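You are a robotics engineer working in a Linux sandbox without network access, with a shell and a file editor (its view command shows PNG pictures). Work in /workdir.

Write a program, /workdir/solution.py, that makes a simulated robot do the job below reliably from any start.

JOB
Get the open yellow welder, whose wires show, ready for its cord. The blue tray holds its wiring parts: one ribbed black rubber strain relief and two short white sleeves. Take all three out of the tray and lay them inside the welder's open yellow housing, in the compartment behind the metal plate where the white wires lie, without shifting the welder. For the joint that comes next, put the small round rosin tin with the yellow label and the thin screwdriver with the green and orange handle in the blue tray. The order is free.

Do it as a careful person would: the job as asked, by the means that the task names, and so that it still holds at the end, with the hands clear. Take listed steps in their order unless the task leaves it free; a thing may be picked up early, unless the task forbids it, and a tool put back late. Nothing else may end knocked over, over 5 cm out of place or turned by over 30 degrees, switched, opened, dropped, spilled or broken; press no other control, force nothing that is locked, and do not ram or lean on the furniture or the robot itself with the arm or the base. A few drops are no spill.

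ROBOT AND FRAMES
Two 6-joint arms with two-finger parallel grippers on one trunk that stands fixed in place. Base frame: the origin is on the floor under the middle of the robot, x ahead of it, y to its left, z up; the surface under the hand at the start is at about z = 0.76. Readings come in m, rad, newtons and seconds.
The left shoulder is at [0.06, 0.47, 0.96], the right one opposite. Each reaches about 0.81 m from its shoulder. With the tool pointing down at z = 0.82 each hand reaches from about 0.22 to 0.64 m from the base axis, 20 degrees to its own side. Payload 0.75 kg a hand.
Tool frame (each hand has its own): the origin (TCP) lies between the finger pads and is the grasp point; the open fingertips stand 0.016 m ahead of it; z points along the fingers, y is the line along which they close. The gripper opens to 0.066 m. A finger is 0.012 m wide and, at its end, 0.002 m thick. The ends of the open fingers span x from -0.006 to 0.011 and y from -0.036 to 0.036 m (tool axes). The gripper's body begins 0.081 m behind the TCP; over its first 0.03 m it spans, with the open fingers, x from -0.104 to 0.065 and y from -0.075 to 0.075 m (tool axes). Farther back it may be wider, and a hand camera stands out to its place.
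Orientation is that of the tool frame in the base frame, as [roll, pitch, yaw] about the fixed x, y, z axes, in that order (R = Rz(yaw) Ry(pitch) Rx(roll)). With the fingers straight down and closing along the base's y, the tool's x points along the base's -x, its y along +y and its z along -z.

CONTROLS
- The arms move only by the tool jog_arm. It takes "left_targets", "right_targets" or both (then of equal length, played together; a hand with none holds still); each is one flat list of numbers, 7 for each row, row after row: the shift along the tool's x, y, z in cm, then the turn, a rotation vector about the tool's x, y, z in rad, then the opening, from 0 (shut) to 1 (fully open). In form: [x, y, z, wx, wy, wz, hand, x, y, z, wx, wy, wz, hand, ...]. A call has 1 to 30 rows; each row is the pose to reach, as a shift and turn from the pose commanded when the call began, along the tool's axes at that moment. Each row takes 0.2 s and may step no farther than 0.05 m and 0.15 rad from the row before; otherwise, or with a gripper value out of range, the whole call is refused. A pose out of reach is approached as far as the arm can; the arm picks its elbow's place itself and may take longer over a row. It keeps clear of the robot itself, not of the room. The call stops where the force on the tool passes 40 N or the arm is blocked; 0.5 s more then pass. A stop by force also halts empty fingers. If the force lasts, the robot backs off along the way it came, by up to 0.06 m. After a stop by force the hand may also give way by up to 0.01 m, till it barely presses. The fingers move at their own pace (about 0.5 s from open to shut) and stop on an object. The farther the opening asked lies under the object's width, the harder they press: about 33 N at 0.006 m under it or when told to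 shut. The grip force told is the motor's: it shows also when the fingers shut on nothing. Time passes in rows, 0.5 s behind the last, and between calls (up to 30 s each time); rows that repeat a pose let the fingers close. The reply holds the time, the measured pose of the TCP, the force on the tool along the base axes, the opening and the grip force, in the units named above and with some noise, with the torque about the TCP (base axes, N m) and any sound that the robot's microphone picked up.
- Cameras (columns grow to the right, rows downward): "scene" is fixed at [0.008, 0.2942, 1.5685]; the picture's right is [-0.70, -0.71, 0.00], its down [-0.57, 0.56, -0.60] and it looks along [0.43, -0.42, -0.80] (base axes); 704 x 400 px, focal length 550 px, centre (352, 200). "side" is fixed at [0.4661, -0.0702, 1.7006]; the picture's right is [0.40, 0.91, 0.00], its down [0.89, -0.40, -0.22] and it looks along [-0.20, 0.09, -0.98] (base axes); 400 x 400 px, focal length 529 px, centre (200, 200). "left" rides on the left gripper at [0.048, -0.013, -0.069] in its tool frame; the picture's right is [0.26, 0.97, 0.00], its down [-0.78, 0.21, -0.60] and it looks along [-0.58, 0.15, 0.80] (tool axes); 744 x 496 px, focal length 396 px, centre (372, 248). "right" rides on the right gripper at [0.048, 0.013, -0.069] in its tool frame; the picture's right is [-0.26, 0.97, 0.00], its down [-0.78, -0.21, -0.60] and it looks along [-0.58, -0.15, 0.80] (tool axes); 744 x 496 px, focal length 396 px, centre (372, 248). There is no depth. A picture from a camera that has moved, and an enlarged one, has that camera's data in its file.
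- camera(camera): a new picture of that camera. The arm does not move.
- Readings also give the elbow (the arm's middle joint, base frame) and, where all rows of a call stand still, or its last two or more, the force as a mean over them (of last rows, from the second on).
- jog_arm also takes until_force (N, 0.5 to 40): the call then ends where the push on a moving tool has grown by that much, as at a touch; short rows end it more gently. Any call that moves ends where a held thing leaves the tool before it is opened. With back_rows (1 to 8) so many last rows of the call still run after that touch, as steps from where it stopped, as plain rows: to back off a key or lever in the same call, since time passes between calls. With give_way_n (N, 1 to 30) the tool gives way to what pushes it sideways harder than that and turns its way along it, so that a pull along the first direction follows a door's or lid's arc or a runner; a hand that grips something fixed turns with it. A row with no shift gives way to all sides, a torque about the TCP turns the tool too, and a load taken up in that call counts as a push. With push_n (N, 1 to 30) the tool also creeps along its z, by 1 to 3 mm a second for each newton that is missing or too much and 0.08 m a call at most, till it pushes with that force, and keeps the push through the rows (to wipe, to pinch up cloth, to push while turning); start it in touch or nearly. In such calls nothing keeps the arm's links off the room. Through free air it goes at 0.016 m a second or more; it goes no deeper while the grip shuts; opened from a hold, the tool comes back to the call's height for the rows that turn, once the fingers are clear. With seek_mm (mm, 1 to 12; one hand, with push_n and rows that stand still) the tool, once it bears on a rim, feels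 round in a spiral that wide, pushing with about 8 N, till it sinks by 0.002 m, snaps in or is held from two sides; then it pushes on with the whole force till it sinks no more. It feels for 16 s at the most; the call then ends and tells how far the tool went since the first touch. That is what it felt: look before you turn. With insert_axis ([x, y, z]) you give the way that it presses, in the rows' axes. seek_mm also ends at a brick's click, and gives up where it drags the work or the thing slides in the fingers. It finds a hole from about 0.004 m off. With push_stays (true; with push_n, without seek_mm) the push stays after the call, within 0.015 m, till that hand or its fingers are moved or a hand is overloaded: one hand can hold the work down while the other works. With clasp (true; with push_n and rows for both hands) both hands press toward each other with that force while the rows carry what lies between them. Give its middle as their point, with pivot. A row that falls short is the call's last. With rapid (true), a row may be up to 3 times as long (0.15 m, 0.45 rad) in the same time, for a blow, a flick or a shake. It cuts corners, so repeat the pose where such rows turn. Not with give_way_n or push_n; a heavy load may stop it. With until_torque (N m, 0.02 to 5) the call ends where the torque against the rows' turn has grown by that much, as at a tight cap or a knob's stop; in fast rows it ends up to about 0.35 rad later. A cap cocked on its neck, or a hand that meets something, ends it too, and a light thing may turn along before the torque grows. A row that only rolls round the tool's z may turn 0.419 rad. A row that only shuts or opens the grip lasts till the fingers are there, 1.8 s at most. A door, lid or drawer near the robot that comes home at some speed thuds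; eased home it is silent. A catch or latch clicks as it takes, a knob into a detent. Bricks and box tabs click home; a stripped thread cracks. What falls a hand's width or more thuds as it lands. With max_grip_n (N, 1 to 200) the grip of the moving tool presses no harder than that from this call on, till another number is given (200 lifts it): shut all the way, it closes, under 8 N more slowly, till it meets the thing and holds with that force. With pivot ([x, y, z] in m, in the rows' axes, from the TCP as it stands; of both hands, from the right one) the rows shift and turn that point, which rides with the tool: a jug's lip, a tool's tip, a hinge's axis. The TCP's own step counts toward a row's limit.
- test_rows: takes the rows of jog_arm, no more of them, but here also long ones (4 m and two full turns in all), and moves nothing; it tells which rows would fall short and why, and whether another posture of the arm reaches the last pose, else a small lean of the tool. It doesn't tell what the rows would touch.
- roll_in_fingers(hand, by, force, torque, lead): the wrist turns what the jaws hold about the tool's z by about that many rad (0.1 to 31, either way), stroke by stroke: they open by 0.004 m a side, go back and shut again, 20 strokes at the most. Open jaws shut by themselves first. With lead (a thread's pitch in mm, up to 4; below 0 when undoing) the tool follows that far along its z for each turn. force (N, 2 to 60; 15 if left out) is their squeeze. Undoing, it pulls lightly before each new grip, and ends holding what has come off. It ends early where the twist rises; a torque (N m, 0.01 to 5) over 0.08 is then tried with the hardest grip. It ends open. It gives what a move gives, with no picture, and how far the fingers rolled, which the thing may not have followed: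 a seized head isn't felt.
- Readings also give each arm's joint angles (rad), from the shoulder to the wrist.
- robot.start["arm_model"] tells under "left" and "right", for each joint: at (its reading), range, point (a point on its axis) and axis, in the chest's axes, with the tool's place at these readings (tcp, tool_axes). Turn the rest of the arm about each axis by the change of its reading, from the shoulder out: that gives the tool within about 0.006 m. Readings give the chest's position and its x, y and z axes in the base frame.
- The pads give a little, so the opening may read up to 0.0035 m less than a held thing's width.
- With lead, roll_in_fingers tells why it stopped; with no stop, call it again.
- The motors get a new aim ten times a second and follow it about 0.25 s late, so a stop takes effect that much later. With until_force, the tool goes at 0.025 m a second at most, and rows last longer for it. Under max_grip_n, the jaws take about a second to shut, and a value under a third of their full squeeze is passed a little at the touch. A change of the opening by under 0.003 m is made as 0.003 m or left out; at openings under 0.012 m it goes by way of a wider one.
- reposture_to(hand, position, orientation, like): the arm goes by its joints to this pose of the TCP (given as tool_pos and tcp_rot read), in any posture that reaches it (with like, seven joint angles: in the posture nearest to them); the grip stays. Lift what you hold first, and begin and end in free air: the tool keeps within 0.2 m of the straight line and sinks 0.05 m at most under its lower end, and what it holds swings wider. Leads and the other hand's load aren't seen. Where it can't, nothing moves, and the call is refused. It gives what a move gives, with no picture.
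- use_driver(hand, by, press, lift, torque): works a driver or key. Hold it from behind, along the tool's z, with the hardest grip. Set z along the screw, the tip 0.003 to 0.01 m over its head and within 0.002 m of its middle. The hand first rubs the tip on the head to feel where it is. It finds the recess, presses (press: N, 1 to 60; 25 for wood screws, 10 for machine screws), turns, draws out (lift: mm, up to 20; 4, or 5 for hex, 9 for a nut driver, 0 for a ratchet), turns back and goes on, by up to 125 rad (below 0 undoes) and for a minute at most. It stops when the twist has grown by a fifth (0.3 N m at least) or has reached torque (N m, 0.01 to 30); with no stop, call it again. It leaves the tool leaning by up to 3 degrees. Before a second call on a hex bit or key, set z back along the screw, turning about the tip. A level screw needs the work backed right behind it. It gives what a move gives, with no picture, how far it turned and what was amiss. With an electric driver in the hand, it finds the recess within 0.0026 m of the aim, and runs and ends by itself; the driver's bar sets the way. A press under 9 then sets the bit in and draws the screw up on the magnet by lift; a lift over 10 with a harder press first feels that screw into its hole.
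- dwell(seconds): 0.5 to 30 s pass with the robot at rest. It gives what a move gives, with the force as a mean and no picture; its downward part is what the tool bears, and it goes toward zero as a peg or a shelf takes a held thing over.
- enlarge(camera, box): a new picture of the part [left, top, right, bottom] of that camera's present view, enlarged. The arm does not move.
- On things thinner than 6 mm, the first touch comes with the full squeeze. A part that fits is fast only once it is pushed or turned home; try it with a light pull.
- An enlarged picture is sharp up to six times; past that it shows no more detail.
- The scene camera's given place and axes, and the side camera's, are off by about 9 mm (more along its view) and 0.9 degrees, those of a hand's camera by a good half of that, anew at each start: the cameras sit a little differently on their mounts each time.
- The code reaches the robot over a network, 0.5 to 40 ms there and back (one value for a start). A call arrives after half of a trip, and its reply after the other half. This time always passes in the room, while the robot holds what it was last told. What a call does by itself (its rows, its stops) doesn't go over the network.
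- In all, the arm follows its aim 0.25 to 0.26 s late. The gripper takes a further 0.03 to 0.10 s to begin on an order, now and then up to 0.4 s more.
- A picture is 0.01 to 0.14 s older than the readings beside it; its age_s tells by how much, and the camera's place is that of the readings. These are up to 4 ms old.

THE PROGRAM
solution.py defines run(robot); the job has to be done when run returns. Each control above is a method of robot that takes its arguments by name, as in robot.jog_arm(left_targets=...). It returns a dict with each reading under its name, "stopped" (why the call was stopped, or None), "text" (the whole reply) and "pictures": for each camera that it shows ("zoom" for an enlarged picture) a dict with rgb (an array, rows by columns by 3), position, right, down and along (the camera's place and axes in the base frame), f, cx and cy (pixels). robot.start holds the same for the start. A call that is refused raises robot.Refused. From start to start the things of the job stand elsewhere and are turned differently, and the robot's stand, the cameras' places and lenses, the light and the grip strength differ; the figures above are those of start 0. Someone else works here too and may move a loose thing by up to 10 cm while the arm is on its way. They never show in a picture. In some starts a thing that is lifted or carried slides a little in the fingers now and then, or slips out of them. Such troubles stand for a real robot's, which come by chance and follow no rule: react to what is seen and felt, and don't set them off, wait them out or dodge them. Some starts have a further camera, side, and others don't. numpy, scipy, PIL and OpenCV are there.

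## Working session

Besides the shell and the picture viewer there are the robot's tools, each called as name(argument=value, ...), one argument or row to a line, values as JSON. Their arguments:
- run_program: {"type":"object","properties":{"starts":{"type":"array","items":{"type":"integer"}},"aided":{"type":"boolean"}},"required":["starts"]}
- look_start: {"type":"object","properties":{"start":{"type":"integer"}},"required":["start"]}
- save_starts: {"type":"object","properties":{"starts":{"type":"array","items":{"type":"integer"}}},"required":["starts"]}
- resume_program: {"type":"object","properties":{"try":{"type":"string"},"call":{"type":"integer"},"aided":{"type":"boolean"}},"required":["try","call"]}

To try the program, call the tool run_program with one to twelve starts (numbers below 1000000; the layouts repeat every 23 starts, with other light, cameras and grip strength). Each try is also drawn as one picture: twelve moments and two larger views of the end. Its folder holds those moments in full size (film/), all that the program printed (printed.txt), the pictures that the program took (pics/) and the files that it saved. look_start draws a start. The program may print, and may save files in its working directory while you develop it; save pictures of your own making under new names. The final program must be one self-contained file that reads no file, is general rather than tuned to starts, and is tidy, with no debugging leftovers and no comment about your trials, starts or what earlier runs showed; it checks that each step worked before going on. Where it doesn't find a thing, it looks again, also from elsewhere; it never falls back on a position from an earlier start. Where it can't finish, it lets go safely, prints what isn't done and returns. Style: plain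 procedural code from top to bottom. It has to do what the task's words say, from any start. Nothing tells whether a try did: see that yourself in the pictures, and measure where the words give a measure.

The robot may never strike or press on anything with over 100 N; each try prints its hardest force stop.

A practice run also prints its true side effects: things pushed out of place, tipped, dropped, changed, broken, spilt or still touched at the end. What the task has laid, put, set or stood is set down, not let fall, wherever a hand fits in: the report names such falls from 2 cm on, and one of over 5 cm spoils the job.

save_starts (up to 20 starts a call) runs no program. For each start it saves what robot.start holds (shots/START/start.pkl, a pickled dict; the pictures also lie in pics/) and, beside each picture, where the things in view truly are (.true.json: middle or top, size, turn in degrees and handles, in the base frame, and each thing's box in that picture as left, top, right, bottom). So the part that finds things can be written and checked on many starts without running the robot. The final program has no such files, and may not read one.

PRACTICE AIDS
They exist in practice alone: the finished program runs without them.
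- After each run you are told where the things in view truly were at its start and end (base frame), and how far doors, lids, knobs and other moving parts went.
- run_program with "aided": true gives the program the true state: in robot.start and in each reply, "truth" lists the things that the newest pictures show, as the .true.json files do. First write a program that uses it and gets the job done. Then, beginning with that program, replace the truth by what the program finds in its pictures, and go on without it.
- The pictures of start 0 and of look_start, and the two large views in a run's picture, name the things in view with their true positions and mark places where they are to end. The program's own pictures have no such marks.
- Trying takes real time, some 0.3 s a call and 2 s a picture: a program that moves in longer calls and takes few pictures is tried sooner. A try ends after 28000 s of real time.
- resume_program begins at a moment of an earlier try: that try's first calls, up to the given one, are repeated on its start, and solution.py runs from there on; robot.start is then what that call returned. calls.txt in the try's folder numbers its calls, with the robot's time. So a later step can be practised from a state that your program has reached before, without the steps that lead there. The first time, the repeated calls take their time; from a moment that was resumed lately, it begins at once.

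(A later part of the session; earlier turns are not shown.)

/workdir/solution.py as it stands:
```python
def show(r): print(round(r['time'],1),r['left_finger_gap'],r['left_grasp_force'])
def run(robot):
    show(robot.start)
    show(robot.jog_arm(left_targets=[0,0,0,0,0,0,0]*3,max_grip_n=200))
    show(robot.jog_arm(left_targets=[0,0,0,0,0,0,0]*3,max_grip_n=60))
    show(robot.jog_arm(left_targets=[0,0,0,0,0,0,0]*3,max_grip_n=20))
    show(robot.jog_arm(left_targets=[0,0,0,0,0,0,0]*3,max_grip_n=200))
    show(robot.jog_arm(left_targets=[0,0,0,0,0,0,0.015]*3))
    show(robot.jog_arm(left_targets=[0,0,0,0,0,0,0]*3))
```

View /workdir/view/a.png

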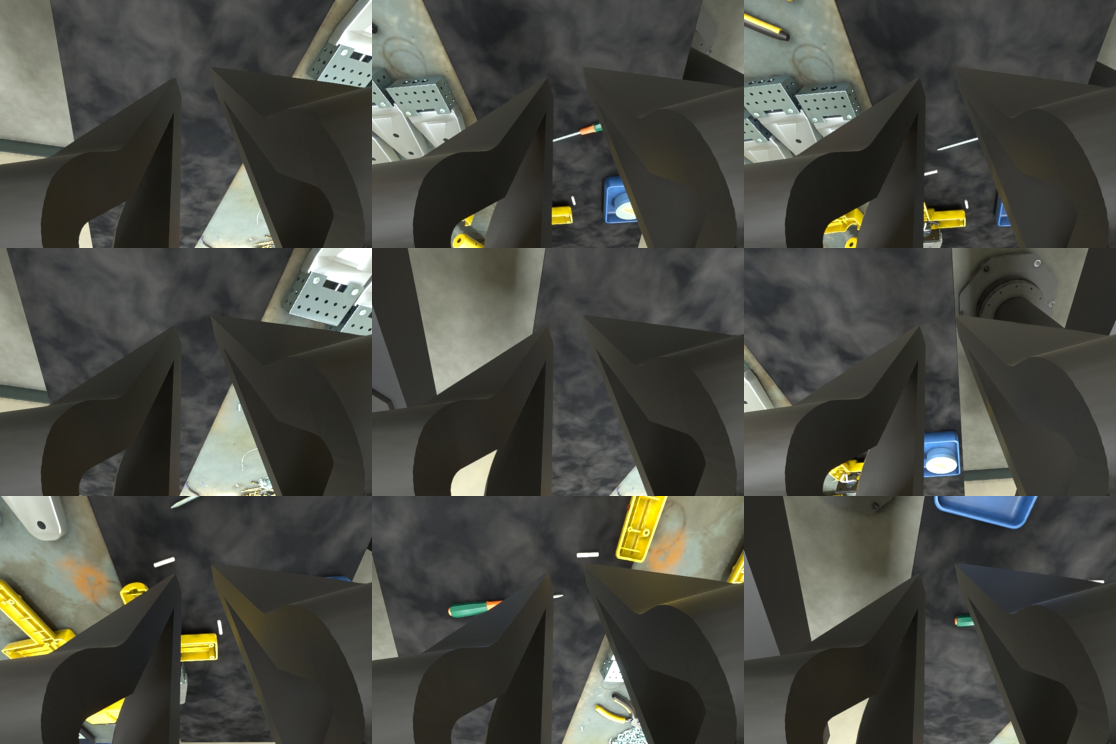

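```bash
cd /workdir && cat build.sh && wc -l src/*.py && cat src/p1_arm.py
```

```text
#!/bin/bash
cd /workdir
if [ "$1" = final ]; then cat src/p1_arm.py src/p2_calib.py src/p3_vision.py src/p4_plan.py src/p5_job.py | grep -v 'DEBUG.update' > solution.py
else cat src/p1_arm.py src/p2_calib.py src/p3_vision.py src/p4_plan.py src/p5_job.py dev/dbg.py dev/trace.py $1 > solution.py; fi
python -c "import ast;ast.parse(open('/workdir/solution.py').read())"
  307 src/p1_arm.py
  212 src/p2_calib.py
  331 src/p3_vision.py
  317 src/p4_plan.py
  323 src/p5_job.py
 1490 total
"""Lays the wiring parts in the open welder, then the rosin tin and the screwdriver in the tray.

Lengths are in metres. Both arms first calibrate themselves with their own cameras; after that all
poses are in one frame, in which the table top lies at z = TABLE. A tool pose (p, R) is the point
between the fingertips and the tool's axes.
"""
from functools import partial

import cv2
import numpy as np
from scipy.spatial import cKDTree
from scipy.spatial.transform import Rotation

TABLE = 0.76
JOINTS = [0, 1, 3, 4, 5, 6]             # the readings hold a seventh, unused entry
FULL_GAP = 0.066
PAD_GIVE = 0.002                        # the gap reads this much less than a held thing's width
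OVERSHOOT = 0.004                       # opening fingers swing this far past their aim
TIP = np.array([0.003, 0.0, 0.016])     # between the fingertips, from the TCP
UP = np.array([0.0, 0.0, 1.0])
MAX_STRETCH = 0.95                      # in a straighter arm the joints' friction reads as an overload


# ---------------------------------------------------------------- geometry

def rot(vector):
    return cv2.Rodrigues(np.asarray(vector, float))[0]


def rotvec(matrix):
    return Rotation.from_matrix(matrix).as_rotvec()


def unit(vector):
    return np.asarray(vector, float) / np.linalg.norm(vector)


def heading(yaw):
    return np.array([np.cos(yaw), np.sin(yaw), 0.0])


def wrap(angle, period=2 * np.pi):
    return (angle + period / 2) % period - period / 2


def pointing_down(yaw=0.0, lean=0.0, roll=0.0):
    """Tool axes with the fingers down. The camera looks toward yaw, and lean swings the tips that way."""
    return Rotation.from_euler('xyz', np.stack(np.broadcast_arrays(roll, np.pi - lean, yaw), -1)).as_matrix()


# ---------------------------------------------------------------- kinematics

def forward(arm, q):
    """Position, axes and Jacobian of the tool at the joint angles q."""
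    turn, shift, points, axes = np.eye(3), np.zeros(3), [], []
    for point, axis, angle in zip(arm['points'], arm['axes'], q - arm['at']):
        points.append(turn @ point + shift)
        axes.append(turn @ axis)
        step = rot(axis * angle)
        shift = shift + turn @ (point - step @ point)
        turn = turn @ step
    p, axes = turn @ arm['tip'] + shift, np.array(axes)
    return p, turn @ arm['tool'], np.vstack([np.cross(axes, p - np.array(points)).T, axes.T])


def inverse(arm, p, R, seed):
    """Joint angles near seed that put the tool at p, R; None if there are none."""
    q = np.array(seed, float)
    for _ in range(30):
        p_now, R_now, J = forward(arm, q)
        error = np.r_[p - p_now, rotvec(R @ R_now.T)]
        if np.abs(error).max() < 2e-6:
            return q
        step = np.linalg.solve(J.T @ J + 1e-6 * np.eye(6), J.T @ error)
        q = np.clip(q + step * min(1.0, 0.4 / np.abs(step).max()), *arm['range'].T)
    return None


def stretch(arm, p, R):
    """How far the wrist is from the shoulder, as a share of the straight arm's length."""
    return np.linalg.norm(p + R @ arm['wrist'] - arm['points'][1], axis=-1) / arm['length']


def posture(arm, p, R):
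    """Joint angles for a pose with the elbow up and every joint clear of its limits, or None."""
    shoulder, wrist = arm['points'][1], p + R @ arm['wrist']
    if not 0.4 < stretch(arm, p, R) < MAX_STRETCH:
        return None
    seed = np.array([0.0, 0.6, 1.2, 0.0, 1.3, 0.0])
    bearing = np.arctan2(*(wrist - shoulder)[1::-1])
    seed[0] = bearing * arm['axes'][0, 2]
    _, R_seed, J = forward(arm, seed)
    twist = (R_seed.T @ R)[:2, :2]
    seed[5] = np.arctan2(twist[1, 0] - twist[0, 1], np.trace(twist)) * (J[3:, 5] @ R_seed[:, 2])
    q = inverse(arm, p, R, seed)
    if q is None or abs(q[3]) > 1.4 or not 0.3 < q[4] < 1.9 or abs(q[5]) > 2.85:
        return None
    return q


def make_arm(start, hand):
    model, picture = start['arm_model'][hand], start['pictures'][hand]
    chest = np.array([0.0, 0.0, start['chest position'][2]])
    points = np.array(model['point'])[JOINTS] + chest
    tool = Rotation.from_matrix(np.array(model['tool_axes']).T).as_matrix()
    tip = np.array(model['tcp']) + chest + tool @ TIP
    p, R = read_pose(start, hand)
    arm = {
        'hand': hand, 'side': 1 if hand == 'left' else -1, 'points': points, 'tip': tip, 'tool': tool,
        'axes': np.array([unit(axis) for axis in np.array(model['axis'])[JOINTS]]),
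        'at': np.array(model['at'])[JOINTS], 'range': np.array(model['range'])[JOINTS],
        'wrist': tool.T @ (points[4] - tip),
        'length': np.linalg.norm(points[2] - points[1]) + np.linalg.norm(points[4] - points[2]),
        'eye': R.T @ (picture['position'] - p), 'eye_axes': R.T @ picture_axes(picture),
        'offsets': np.zeros(6), 'mount': np.zeros(6), 'lift': 0.0, 'gap_asked': FULL_GAP, 'deeper': 0.0005,
        # Friction holds a moving joint behind its command by sag + or - slack. Both are tracked.
        'band': np.array([[0, 2.5], [-13, 19], [2, 8], [0, 3], [-3, 3], [0, 3]]) * 1e-3,
        'band_cov': np.array([np.diag(np.square(s)) for s in
                              [[1.5, 1], [8, 5], [6, 2], [2, 1], [3, 1], [2, 1]]]) * 1e-6,
    }
    take_readings(arm, start)
    arm['command'], arm['in_step'] = arm['motors'].copy(), False
    return arm


def read_pose(reply, hand):
    R = Rotation.from_euler('xyz', reply[hand + '_tcp_rot']).as_matrix()
    return reply[hand + '_tool_pos'] + R @ TIP, R


def picture_axes(picture):
    return Rotation.from_matrix(np.c_[picture['right'], picture['down'], picture['along']]).as_matrix()


def take_readings(arm, reply):
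    hand = arm['hand']
    coarse = np.array(reply[hand + '_joint angles'])[JOINTS]
    p, R = read_pose(reply, hand)
    fine = inverse(arm, p + arm['lift'] * UP, R, coarse)
    arm['motors'] = coarse if fine is None else fine
    arm['p'], arm['R'], _ = forward(arm, arm['motors'] + arm['offsets'])
    arm['gap'] = reply[hand + '_finger_gap']


# ---------------------------------------------------------------- motion

def play(robot, arm, commands, **options):
    """Sends joint commands as rows of jog_arm. False if the arm was stopped on the way."""
    commands = list(commands)
    while commands:
        p0, R0, _ = forward(arm, arm['command'])
        rows, last, p_last, R_last = [], arm['command'], p0, R0
        while commands and len(rows) < 30 * 7:
            for parts in range(1, 50):
                q = last + (commands[0] - last) / parts
                p, R, _ = forward(arm, q)
                if np.linalg.norm(p - p_last) < 0.045 and np.linalg.norm(rotvec(R_last.T @ R)) < 0.14:
                    break
            if parts == 1:
                commands.pop(0)
            shift = R0.T @ (p - R @ TIP - p0) + TIP
            rows += [*(100 * shift), *rotvec(R0.T @ R), np.clip(arm['gap_asked'] / FULL_GAP, 0, 1)]
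            last, p_last, R_last = q, p, R
        reply = robot.jog_arm(**{arm['hand'] + '_targets': [float(x) for x in rows]}, **options)
        take_readings(arm, reply)
        if reply['stopped'] or 'out of reach' in reply['text']:
            arm['command'], arm['in_step'] = arm['motors'].copy(), False
            return False
        arm['command'] = last
    return True


def learn_friction(arm, directions, travel):
    """Kalman update of each joint's sag and slack from where it came to rest."""
    drifts, noises = [0.002, 0.015, 0.015, 0.004, 0.004, 0.004], [0.0012, 0.002, 0.003, 0.004, 0.004, 0.004]
    lags = arm['command'] - arm['motors']
    for band, cov, way, lag, drift, noise in zip(arm['band'], arm['band_cov'], directions, lags, drifts, noises):
        cov[0, 0] += drift ** 2 * (0.005 + min(travel, 0.4) ** 2)
        if way:
            h = np.array([1.0, way])
            gain = cov @ h / (h @ cov @ h + noise ** 2)
            band += gain * np.clip(lag - h @ band, -0.012, 0.012)
            band[1] = max(band[1], 0.001)
            cov -= np.outer(gain, h @ cov)


def follow(robot, arm, path, free):
    """Follows true joint angles, leading each joint by its friction. Only free moves teach the friction."""
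    lead, commands, directions = arm['command'] - arm['motors'], [], np.zeros(6)
    for before, after in zip(path, path[1:]):
        turning = np.abs(after - before) > 0.0007
        directions = np.where(turning, np.sign(after - before), directions)
        idle = np.where([0, 1, 1, 0, 0, 0], lead, arm['band'][:, 0])
        needed = np.where(turning, arm['band'][:, 0] + directions * arm['band'][:, 1], idle)
        if np.abs(needed - lead).max() > 0.012 and (not commands or np.abs(after - before).max() < 0.04):
            commands += [before - arm['offsets'] + lead + share * (needed - lead) for share in (0.5, 0.8)]
        lead = needed
        commands.append(after - arm['offsets'] + lead)
    arrived = play(robot, arm, commands + commands[-1:])
    if arrived and free and arm['in_step']:
        learn_friction(arm, directions * turning, np.abs(path[-1] - path[0]).max())
    return arrived


def joint_path(arm, waypoints, step):
    """True joint angles along straight lines through the waypoints, or None if one is out of reach."""
    path, p0 = [arm['motors'] + arm['offsets']], arm['p']
    for p, R in waypoints:
        q0, q1 = path[-1], posture(arm, p, R)
        if q1 is None:
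            q1 = inverse(arm, p, R, q0)
            if q1 is None or q1[2] < 0.45:
                return None
        count = int(max(1, np.ceil(np.linalg.norm(p - p0) / step), np.ceil(np.abs(q1 - q0).max() / 0.11)))
        for share in np.arange(1, count + 1) / count:
            blend = q0 + (q1 - q0) * share
            q = inverse(arm, p0 + (p - p0) * share, forward(arm, blend)[1], blend)
            path.append(blend if q is None or q[2] < 0.45 else q)
        p0 = p
    return path


def move(robot, arm, waypoints, step=0.03, free=True):
    """Moves the tool along straight lines through (p, R) waypoints, going on once after a stop."""
    path = joint_path(arm, waypoints, step)
    if path is None:
        return False
    if follow(robot, arm, path, free):
        return True
    here = arm['motors'] + arm['offsets']
    nearest = np.argmin(np.linalg.norm(np.array(path) - here, axis=1))
    return follow(robot, arm, [here] + path[min(nearest + 1, len(path) - 1):], free)


def shift(robot, arm, p, step=0.006, free=True):
    """Brings the fingertips to a near point with the three large joints, as the wrist's joints stick and slip."""
    for _ in range(2):
        path, p0 = [arm['motors'] + arm['offsets']], arm['p']
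        count = int(np.linalg.norm(p - p0) / step) + 1
        for share in np.arange(1, count + 1) / count:
            q = path[-1].copy()
            for _ in range(3):
                p_now, _, J = forward(arm, q)
                q[:3] += np.linalg.solve(J[:3, :3], p0 + (p - p0) * share - p_now)
            path.append(q)
        if follow(robot, arm, path, free):
            return True
    return False


def home_in(robot, arm, p, drop=0.003, tries=3):
    """Corrects the fingertips' place over p in free air, sinking a little each time so the shoulder keeps its way."""
    for _ in range(tries):
        if np.linalg.norm((arm['p'] - p)[:2]) < 0.0012:
            break
        shift(robot, arm, np.r_[p[:2], max(p[2], arm['p'][2] - drop)])


def set_gap(robot, arm, gap):
    """Moves the fingers, with the shoulder eased off so that they do not drag. They shut softly, then firmly."""
    eased = arm['motors'] + arm['band'][:, 0] - [0, 0.6 * arm['band'][1, 1], 0, 0, 0, 0]
    if abs(eased - arm['command'])[1] > 0.01:
        play(robot, arm, [(arm['command'] + eased) / 2, eased])
    arm['gap_asked'] = gap
    if gap == 0:
        play(robot, arm, [arm['command']] * 3, max_grip_n=6)
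    play(robot, arm, [arm['command']] * 3, max_grip_n=200)
    if gap > 0 and abs(arm['gap'] - gap) > 0.0015:
        play(robot, arm, [arm['command']])


def get_in_step(robot, arm):
    """Commands the present posture by its absolute value, as rows are relative and a stop resets their origin."""
    if not arm['in_step']:
        q = arm['motors'] + arm['band'][:, 0]
        p, R, _ = forward(arm, q)
        try:
            take_readings(arm, robot.reposture_to(
                hand=arm['hand'], position=(p - R @ TIP - arm['lift'] * UP).tolist(),
                orientation=Rotation.from_matrix(R).as_euler('xyz').tolist(), like=np.insert(q, 2, 0.0).tolist()))
            arm['command'], arm['in_step'] = q, True
        except robot.Refused:
            pass


def rise(robot, arm, height):
    """Lifts the tool to at least this height, drawing it toward the shoulder where the reach needs that."""
    if arm['p'][2] < height - 0.002:
        inward = unit((arm['points'][1] - arm['p']) * [1, 1, 0])
        for back in np.arange(0, 0.08, 0.01):
            p = np.r_[arm['p'][:2], height] + back * inward
            if stretch(arm, p, arm['R']) < MAX_STRETCH + 0.005:
                break
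        move(robot, arm, [(p, arm['R'])])


def travel(robot, arm, p, R, height=TABLE + 0.085):
    """Goes to a pose by rising to at least this height, crossing over and coming down."""
    rise(robot, arm, height)
    get_in_step(robot, arm)
    return move(robot, arm, [(np.r_[p[:2], height], R)] * int(p[2] < height) + [(p, R)])


def park(robot, arm):
    p = np.array([0.32, 0.33 * arm['side'], 1.0])
    if np.linalg.norm(arm['p'] - p) > 0.03:
        travel(robot, arm, p, pointing_down(-0.4 * arm['side']), TABLE + 0.12)
```

```bash
cd /workdir && cat src/p5_job.py
```

```text
# ---------------------------------------------------------------- looking

def look(robot, arm, targets, turn=0.0, distance=0.24):
    """Close pictures of places on the table from two sides, beginning with the nearer side."""
    yaws = sorted(arm['side'] * (np.array([-1.7, 1.1]) + turn), key=lambda yaw: -np.vdot(pointing_down(yaw), arm['R']))
    poses = [viewing_pose(arm, np.r_[target[:2], TABLE + 0.015], distance, yaw)
             for yaw, order in zip(yaws, (-1, 1)) for target in targets[::order]]
    return [snap(robot, arm) for pose in poses if pose is not None and travel(robot, arm, *pose)]


def arm_near(robot, arms, p):
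    """The arm on the side of this place, with the other one cleared out of its way."""
    arm, other = arms if p[1] > -0.06 else arms[::-1]
    park(robot, other)
    return arm


def track(world, kind, views, centre, span):
    """Updates the pose of one of the large things. False if the views do not show it."""
    found = [locate(world[kind], views, world)] if kind in world else []
    if not found or not is_seen(found[0]) or np.linalg.norm((found[0]['p'] - world[kind]['p'])[:2]) > 0.012:
        found = find(kind, views, world, np.r_[centre[:2], TABLE], span)
    if found:
        world[kind] = found[0]
    return bool(found)


def search(robot, arms, world, kind):
    """Looks for one of the large things where it was last, then over the whole work area."""
    places = [np.array([x, y, TABLE]) for y in (0.1, 0.3, -0.1, -0.3) for x in (0.33, 0.5)]
    if kind in world:
        places = sorted(places + [world[kind]['p']], key=lambda place: np.linalg.norm(place - world[kind]['p']))
    for place in places:
        for _ in range(2):
            if not track(world, kind, look(robot, arm_near(robot, arms, place), [place]), place, 0.15):
                break
            if np.linalg.norm((world[kind]['p'] - place)[:2]) < 0.04:
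                return True
            place = world[kind]['p']
    return False


def inspect(robot, arms, world, turn, distance):
    """Fresh pictures of the tray and the welder, whose poses they update."""
    for _ in range(3):
        places = [world['tray']['p'], world['welder']['p']]
        views = look(robot, arm_near(robot, arms, places[1]), places, turn, distance)
        for kind in ('tray', 'welder'):
            if not track(world, kind, views, world[kind]['p'], 0.15):
                search(robot, arms, world, kind)
        if np.abs(np.array(places) - [world['tray']['p'], world['welder']['p']]).max() < 0.03:
            break
    return views


def lost_parts(robot, arms, world, kinds):
    """Looks on the table around the tray and the welder for wiring parts of these kinds."""
    middle = (world['tray']['p'] + world['welder']['p']) / 2
    for offset in ([0, -0.08, 0], [0, 0.08, 0], [0.1, -0.08, 0], [0, -0.2, 0], [0, 0.2, 0]):
        views = look(robot, arm_near(robot, arms, middle + offset), [middle + offset], 0.5)
        for part in [part for kind in kinds for part in parts_on_table(views, world, kind, middle + offset)]:
            close = look(robot, arm_near(robot, arms, part['p']), [part['p']], 0.0, 0.2)
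            found = parts_on_table(close, world, part['kind'], part['p'])
            if found:
                return found[:1]
    return []


# ---------------------------------------------------------------- picking up and setting down

def holds_something(arm):
    return arm['gap_asked'] == 0 and arm['gap'] > 0.0012


def hover(robot, arm, p, R, height):
    """Comes to rest at this height straight over p."""
    spot = np.r_[p[:2], height]
    if not travel(robot, arm, spot + 0.012 * UP, R, height + 0.012 if holds_something(arm) else TABLE + 0.085):
        return False
    shift(robot, arm, spot + 0.005 * UP)
    home_in(robot, arm, spot)
    return np.linalg.norm(arm['p'] - spot) < 0.012


def lower(robot, arm, p, free=True):
    """Sinks to p in short stages, each of which corrects the one before, until something bears the tool."""
    stalls = 0
    while arm['p'][2] > p[2] + 0.0006 and stalls < 2:
        left = arm['p'][2] - p[2]
        stage = left if left < 0.005 else (left - 0.003) / np.ceil((left - 0.003) / 0.009)
        shift(robot, arm, p + (left - stage) * UP, 0.004, free or left > 0.008)
        stalls += arm['p'][2] - p[2] > left - 0.3 * stage


def withdraw(robot, arm):
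    """Draws the fingers back along their own length, and up."""
    shift(robot, arm, arm['p'] - 0.02 * arm['R'][:, 2], 0.005, free=False)
    rise(robot, arm, TABLE + 0.085)


def still_there(thing, view):
    now = fit(thing, [view])
    along, across, _ = np.abs(to_local(thing, now['p']))
    turned = SHAPES[thing['kind']]['period'] and abs(wrap(now['yaw'] - thing['yaw'])) > 0.2
    return now['match'] > 0.6 * thing['match'] and along < 0.008 and across < 0.0045 and not turned


def tries_at(world, thing, sort=None):
    """How often the hand has gone for a thing at this place, in all or by one sort of grasp or push."""
    return sum(np.linalg.norm(plan['thing']['p'] - thing['p']) < 0.004 and sort in (None, plan['sort'])
               for plan in world['tried'])


def choose(world, plans):
    return min(plans, key=lambda plan: plan['cost'] + 12 * tries_at(world, plan['thing'], plan['sort']))


def approach(robot, arm, world, plan, p):
    """Hovers over p. A last picture shows whether the thing is still there, unless two looks have agreed on that."""
    thing, known = plan['thing'], tries_at(world, plan['thing'])
    world['tried'].append(plan)
    if not np.isfinite(plan['cost']):
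        return False
    rise(robot, arm, TABLE + 0.085)
    set_gap(robot, arm, plan['gap'])
    if not hover(robot, arm, p, plan['R'], max(TABLE + 0.035, p[2] + 0.02)):
        return False
    return known or still_there(thing, snap(robot, arm))


def push(robot, arm, world, plan):
    """Pushes a part along with the shut fingers. Returns where it should then lie, or None."""
    if not approach(robot, arm, world, plan, plan['p']):
        return None
    lower(robot, arm, plan['p'], free=False)
    part, start = None, np.r_[plan['p'][:2], max(plan['p'][2], arm['p'][2] - 0.001)]
    if arm['p'][2] < plan['p'][2] + 0.005:
        stages = int(np.linalg.norm(plan['way']) / 0.012) + 1
        for share in np.arange(1, stages + 1) / stages:
            shift(robot, arm, start + share * plan['way'], 0.004, free=False)
        shift(robot, arm, arm['p'] - 0.004 * unit(plan['way']) + 0.002 * UP, free=False)
        part = dict(plan['thing'], p=plan['thing']['p'] + plan['way'])
    withdraw(robot, arm)
    return part


def pick_up(robot, arm, world, grasp):
    """Grips and lifts a thing. Returns how it is held, or None with the hand empty and clear."""
    kind = grasp['thing']['kind']
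    low = kind == 'sleeve'
    p = grasp['p'] - low * arm['deeper'] * UP
    if not approach(robot, arm, world, grasp, p - grasp['way']):
        return None
    lower(robot, arm, p - grasp['way'], free=not low)
    if grasp['way'].any():
        shift(robot, arm, p, 0.004, free=False)
    if arm['p'][2] < grasp['p'][2] + 0.004:
        pose = arm['p'], arm['R']
        set_gap(robot, arm, 0.0)
        if holds_something(arm) and 0.0003 < grasp['width'] - arm['gap'] < 0.007:
            shift(robot, arm, np.r_[arm['p'][:2], CARRY_HEIGHTS[kind]], free=False)
            if holds_something(arm):
                return held_by(grasp, *pose, arm['gap'] + PAD_GIVE)
        elif low and not holds_something(arm):
            arm['deeper'] = min(arm['deeper'] + 0.001, 0.003)
        set_gap(robot, arm, grasp['gap'])
    withdraw(robot, arm)
    return None


def set_down(robot, arm, world, held, plan):
    """Lays the held thing down as planned or, failing that, where it was. Returns its place, or None if it was lost."""
    for plan in (plan, held['back']):
        start = plan['p'] - plan['way']
        over = np.isfinite(plan['cost']) and hover(robot, arm, start, plan['R'], CARRY_HEIGHTS[held['kind']])
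        if holds_something(arm) and (over or plan is held['back']):
            lower(robot, arm, start, free=plan['way'].any())
        if not holds_something(arm) or over and arm['p'][2] < start[2] + 0.006:
            break
    for share in (0.5, 1.0):
        if holds_something(arm) and plan['way'].any():
            shift(robot, arm, start + share * plan['way'], 0.004)
    thing = let_go_at(held, world, arm['p'], arm['R']) if holds_something(arm) else None
    set_gap(robot, arm, held['release'])
    withdraw(robot, arm)
    return thing


def let_go(robot, arm):
    """Lowers whatever the hand still holds until something bears it, and opens."""
    if holds_something(arm):
        lower(robot, arm, np.r_[arm['p'][:2], TABLE + 0.005], free=False)
        set_gap(robot, arm, min(arm['gap'] + 0.006, FULL_GAP))
        withdraw(robot, arm)


# ---------------------------------------------------------------- the job

CARRY_HEIGHTS = {'sleeve': TABLE + 0.04, 'strain relief': TABLE + 0.044, 'tin': TABLE + 0.038, 'screwdriver': TABLE + 0.048}
OUTLOOKS = [(0.0, 0.24), (0.6, 0.2), (-0.5, 0.2)]       # turn and distance of the views, for when a part is not seen


def move_part(robot, arms, world, parts):
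    """Takes the handiest of the loose parts to the compartment, or first to where it is easier to grip."""
    arm, plans = arm_near(robot, arms, parts[0]['p']), []
    for part in parts:
        others = [other for other in parts if other is not part]
        own = [] if in_compartment(world, part['p']) else plan_grasps(arm, part, world, others)
        if in_housing(world, part['p']) or tries_at(world, part) > 1 or choose(world, own)['cost'] > 18:
            own += plan_pushes(arm, part, world, others)
        plans += [dict(plan, cost=plan['cost'] + 10 * (part['kind'] != 'sleeve'), others=others) for plan in own]
    plan = choose(world, plans)
    if plan['sort'] == 'push':
        return push(robot, arm, world, plan)
    held = pick_up(robot, arm, world, plan)
    if held is None:
        return None
    goal = plan_compartment(arm, held, world) if plan['sort'] == 'across' else {'cost': np.inf}
    if goal['cost'] > (100 if in_tray(world, plan['thing']['p'], 0.025) else 20):
        goal = plan_tray(arm, held, world, plan['others'])
    return set_down(robot, arm, world, held, goal)


def is_laid(world, part):
    """True for a part well inside the compartment, or for one just inside that has had a push already."""
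    if not in_compartment(world, part['p']):
        return False
    return to_local(world['welder'], part['p'])[0] > -0.016 or tries_at(world, part) > 0


def lay_parts(robot, arms, world):
    """Lays the wiring parts in the welder's compartment. True once they are all there."""
    laid, outlook = dict.fromkeys(PARTS, 0), 0
    for _ in range(18):
        views = inspect(robot, arms, world, *OUTLOOKS[outlook])
        parts, inside = parts_in_tray(views, world), []
        for part in parts_in_housing(views, world):
            (inside if is_laid(world, part) else parts).append(part)
        # Laid parts can hide each other, so one that was set down there counts until it is seen elsewhere.
        for kind, count in PARTS.items():
            laid[kind] = min(max(laid[kind], sum(part['kind'] == kind for part in inside)),
                             max(count - sum(part['kind'] == kind for part in parts), 0))
        missing = [kind for kind in PARTS if laid[kind] < PARTS[kind]]
        if not missing:
            return True
        if not parts and outlook + 1 < len(OUTLOOKS):
            outlook += 1
            continue
        parts, outlook = parts or lost_parts(robot, arms, world, missing), 0
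        if not parts:
            break
        part = move_part(robot, arms, world, parts)
        if part is not None and in_compartment(world, part['p']):
            laid[part['kind']] += 1
    return False


def is_stowed(world, kind):
    thing = world[kind]
    if kind == 'tin':
        return in_tray(world, thing['p'], 0.026)
    handle = to_world(thing, [-0.055, 0, 0])
    return in_tray(world, thing['p'], 0.003) and in_tray(world, handle) and handle[2] < TABLE + 0.021


def stow(robot, arms, world, kind):
    """Puts the tin or the screwdriver in the tray. True once it is seen there."""
    for attempt in range(7):
        if not search(robot, arms, world, kind):
            return False
        arm = arm_near(robot, arms, world[kind]['p'])
        if not track(world, 'tray', look(robot, arm, [world['tray']['p']]), world['tray']['p'], 0.15):
            search(robot, arms, world, 'tray')
        if is_stowed(world, kind):
            return True
        if attempt < 6:
            held = pick_up(robot, arm, world, choose(world, plan_grasps(arm, world[kind], world, [])))
            if held is not None:
                world[kind] = set_down(robot, arm, world, held, plan_tray(arm, held, world, [])) or world[kind]
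    return False


def get_ready(robot, arms, world):
    """Calibrates the arms and finds the large things. True if that worked and the tray and the welder are there."""
    views = []
    for arm in arms:
        park(robot, arm)
    for turn in (0.0, 0.25, -0.25):
        for arm in arms:
            views += survey(robot, arm, turn)
        if calibrate(arms, views):
            break
    else:
        return False
    for arm in arms:
        arm['cast'] = colour_cast([view for view in views if view['arm'] is arm])
    for kind in ('tray', 'welder', 'tin', 'screwdriver'):
        if not track(world, kind, views, WORK_AREA.mean(0), 0.5):
            search(robot, arms, world, kind)
    return 'tray' in world and 'welder' in world


def run(robot):
    arms, world = [make_arm(robot.start, hand) for hand in ('left', 'right')], {'tried': []}
    done = dict.fromkeys(['wiring parts', 'tin', 'screwdriver'], False)
    try:
        if get_ready(robot, arms, world):
            done['wiring parts'] = lay_parts(robot, arms, world)
            for kind in ('tin', 'screwdriver'):
                done[kind] = stow(robot, arms, world, kind)
            if done['tin']:
                done['tin'] = search(robot, arms, world, 'tin') and is_stowed(world, 'tin')
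        else:
            print('The cameras do not show the table, the tray and the welder well enough.')
    except (robot.Refused, np.linalg.LinAlgError) as error:
        print('Stopped:', error)
    for arm in arms:
        let_go(robot, arm)
        park(robot, arm)
    undone = [name for name in done if not done[name]]
    print('Not in place: ' + ', '.join(undone) + '.' if undone else 'Done.')
```

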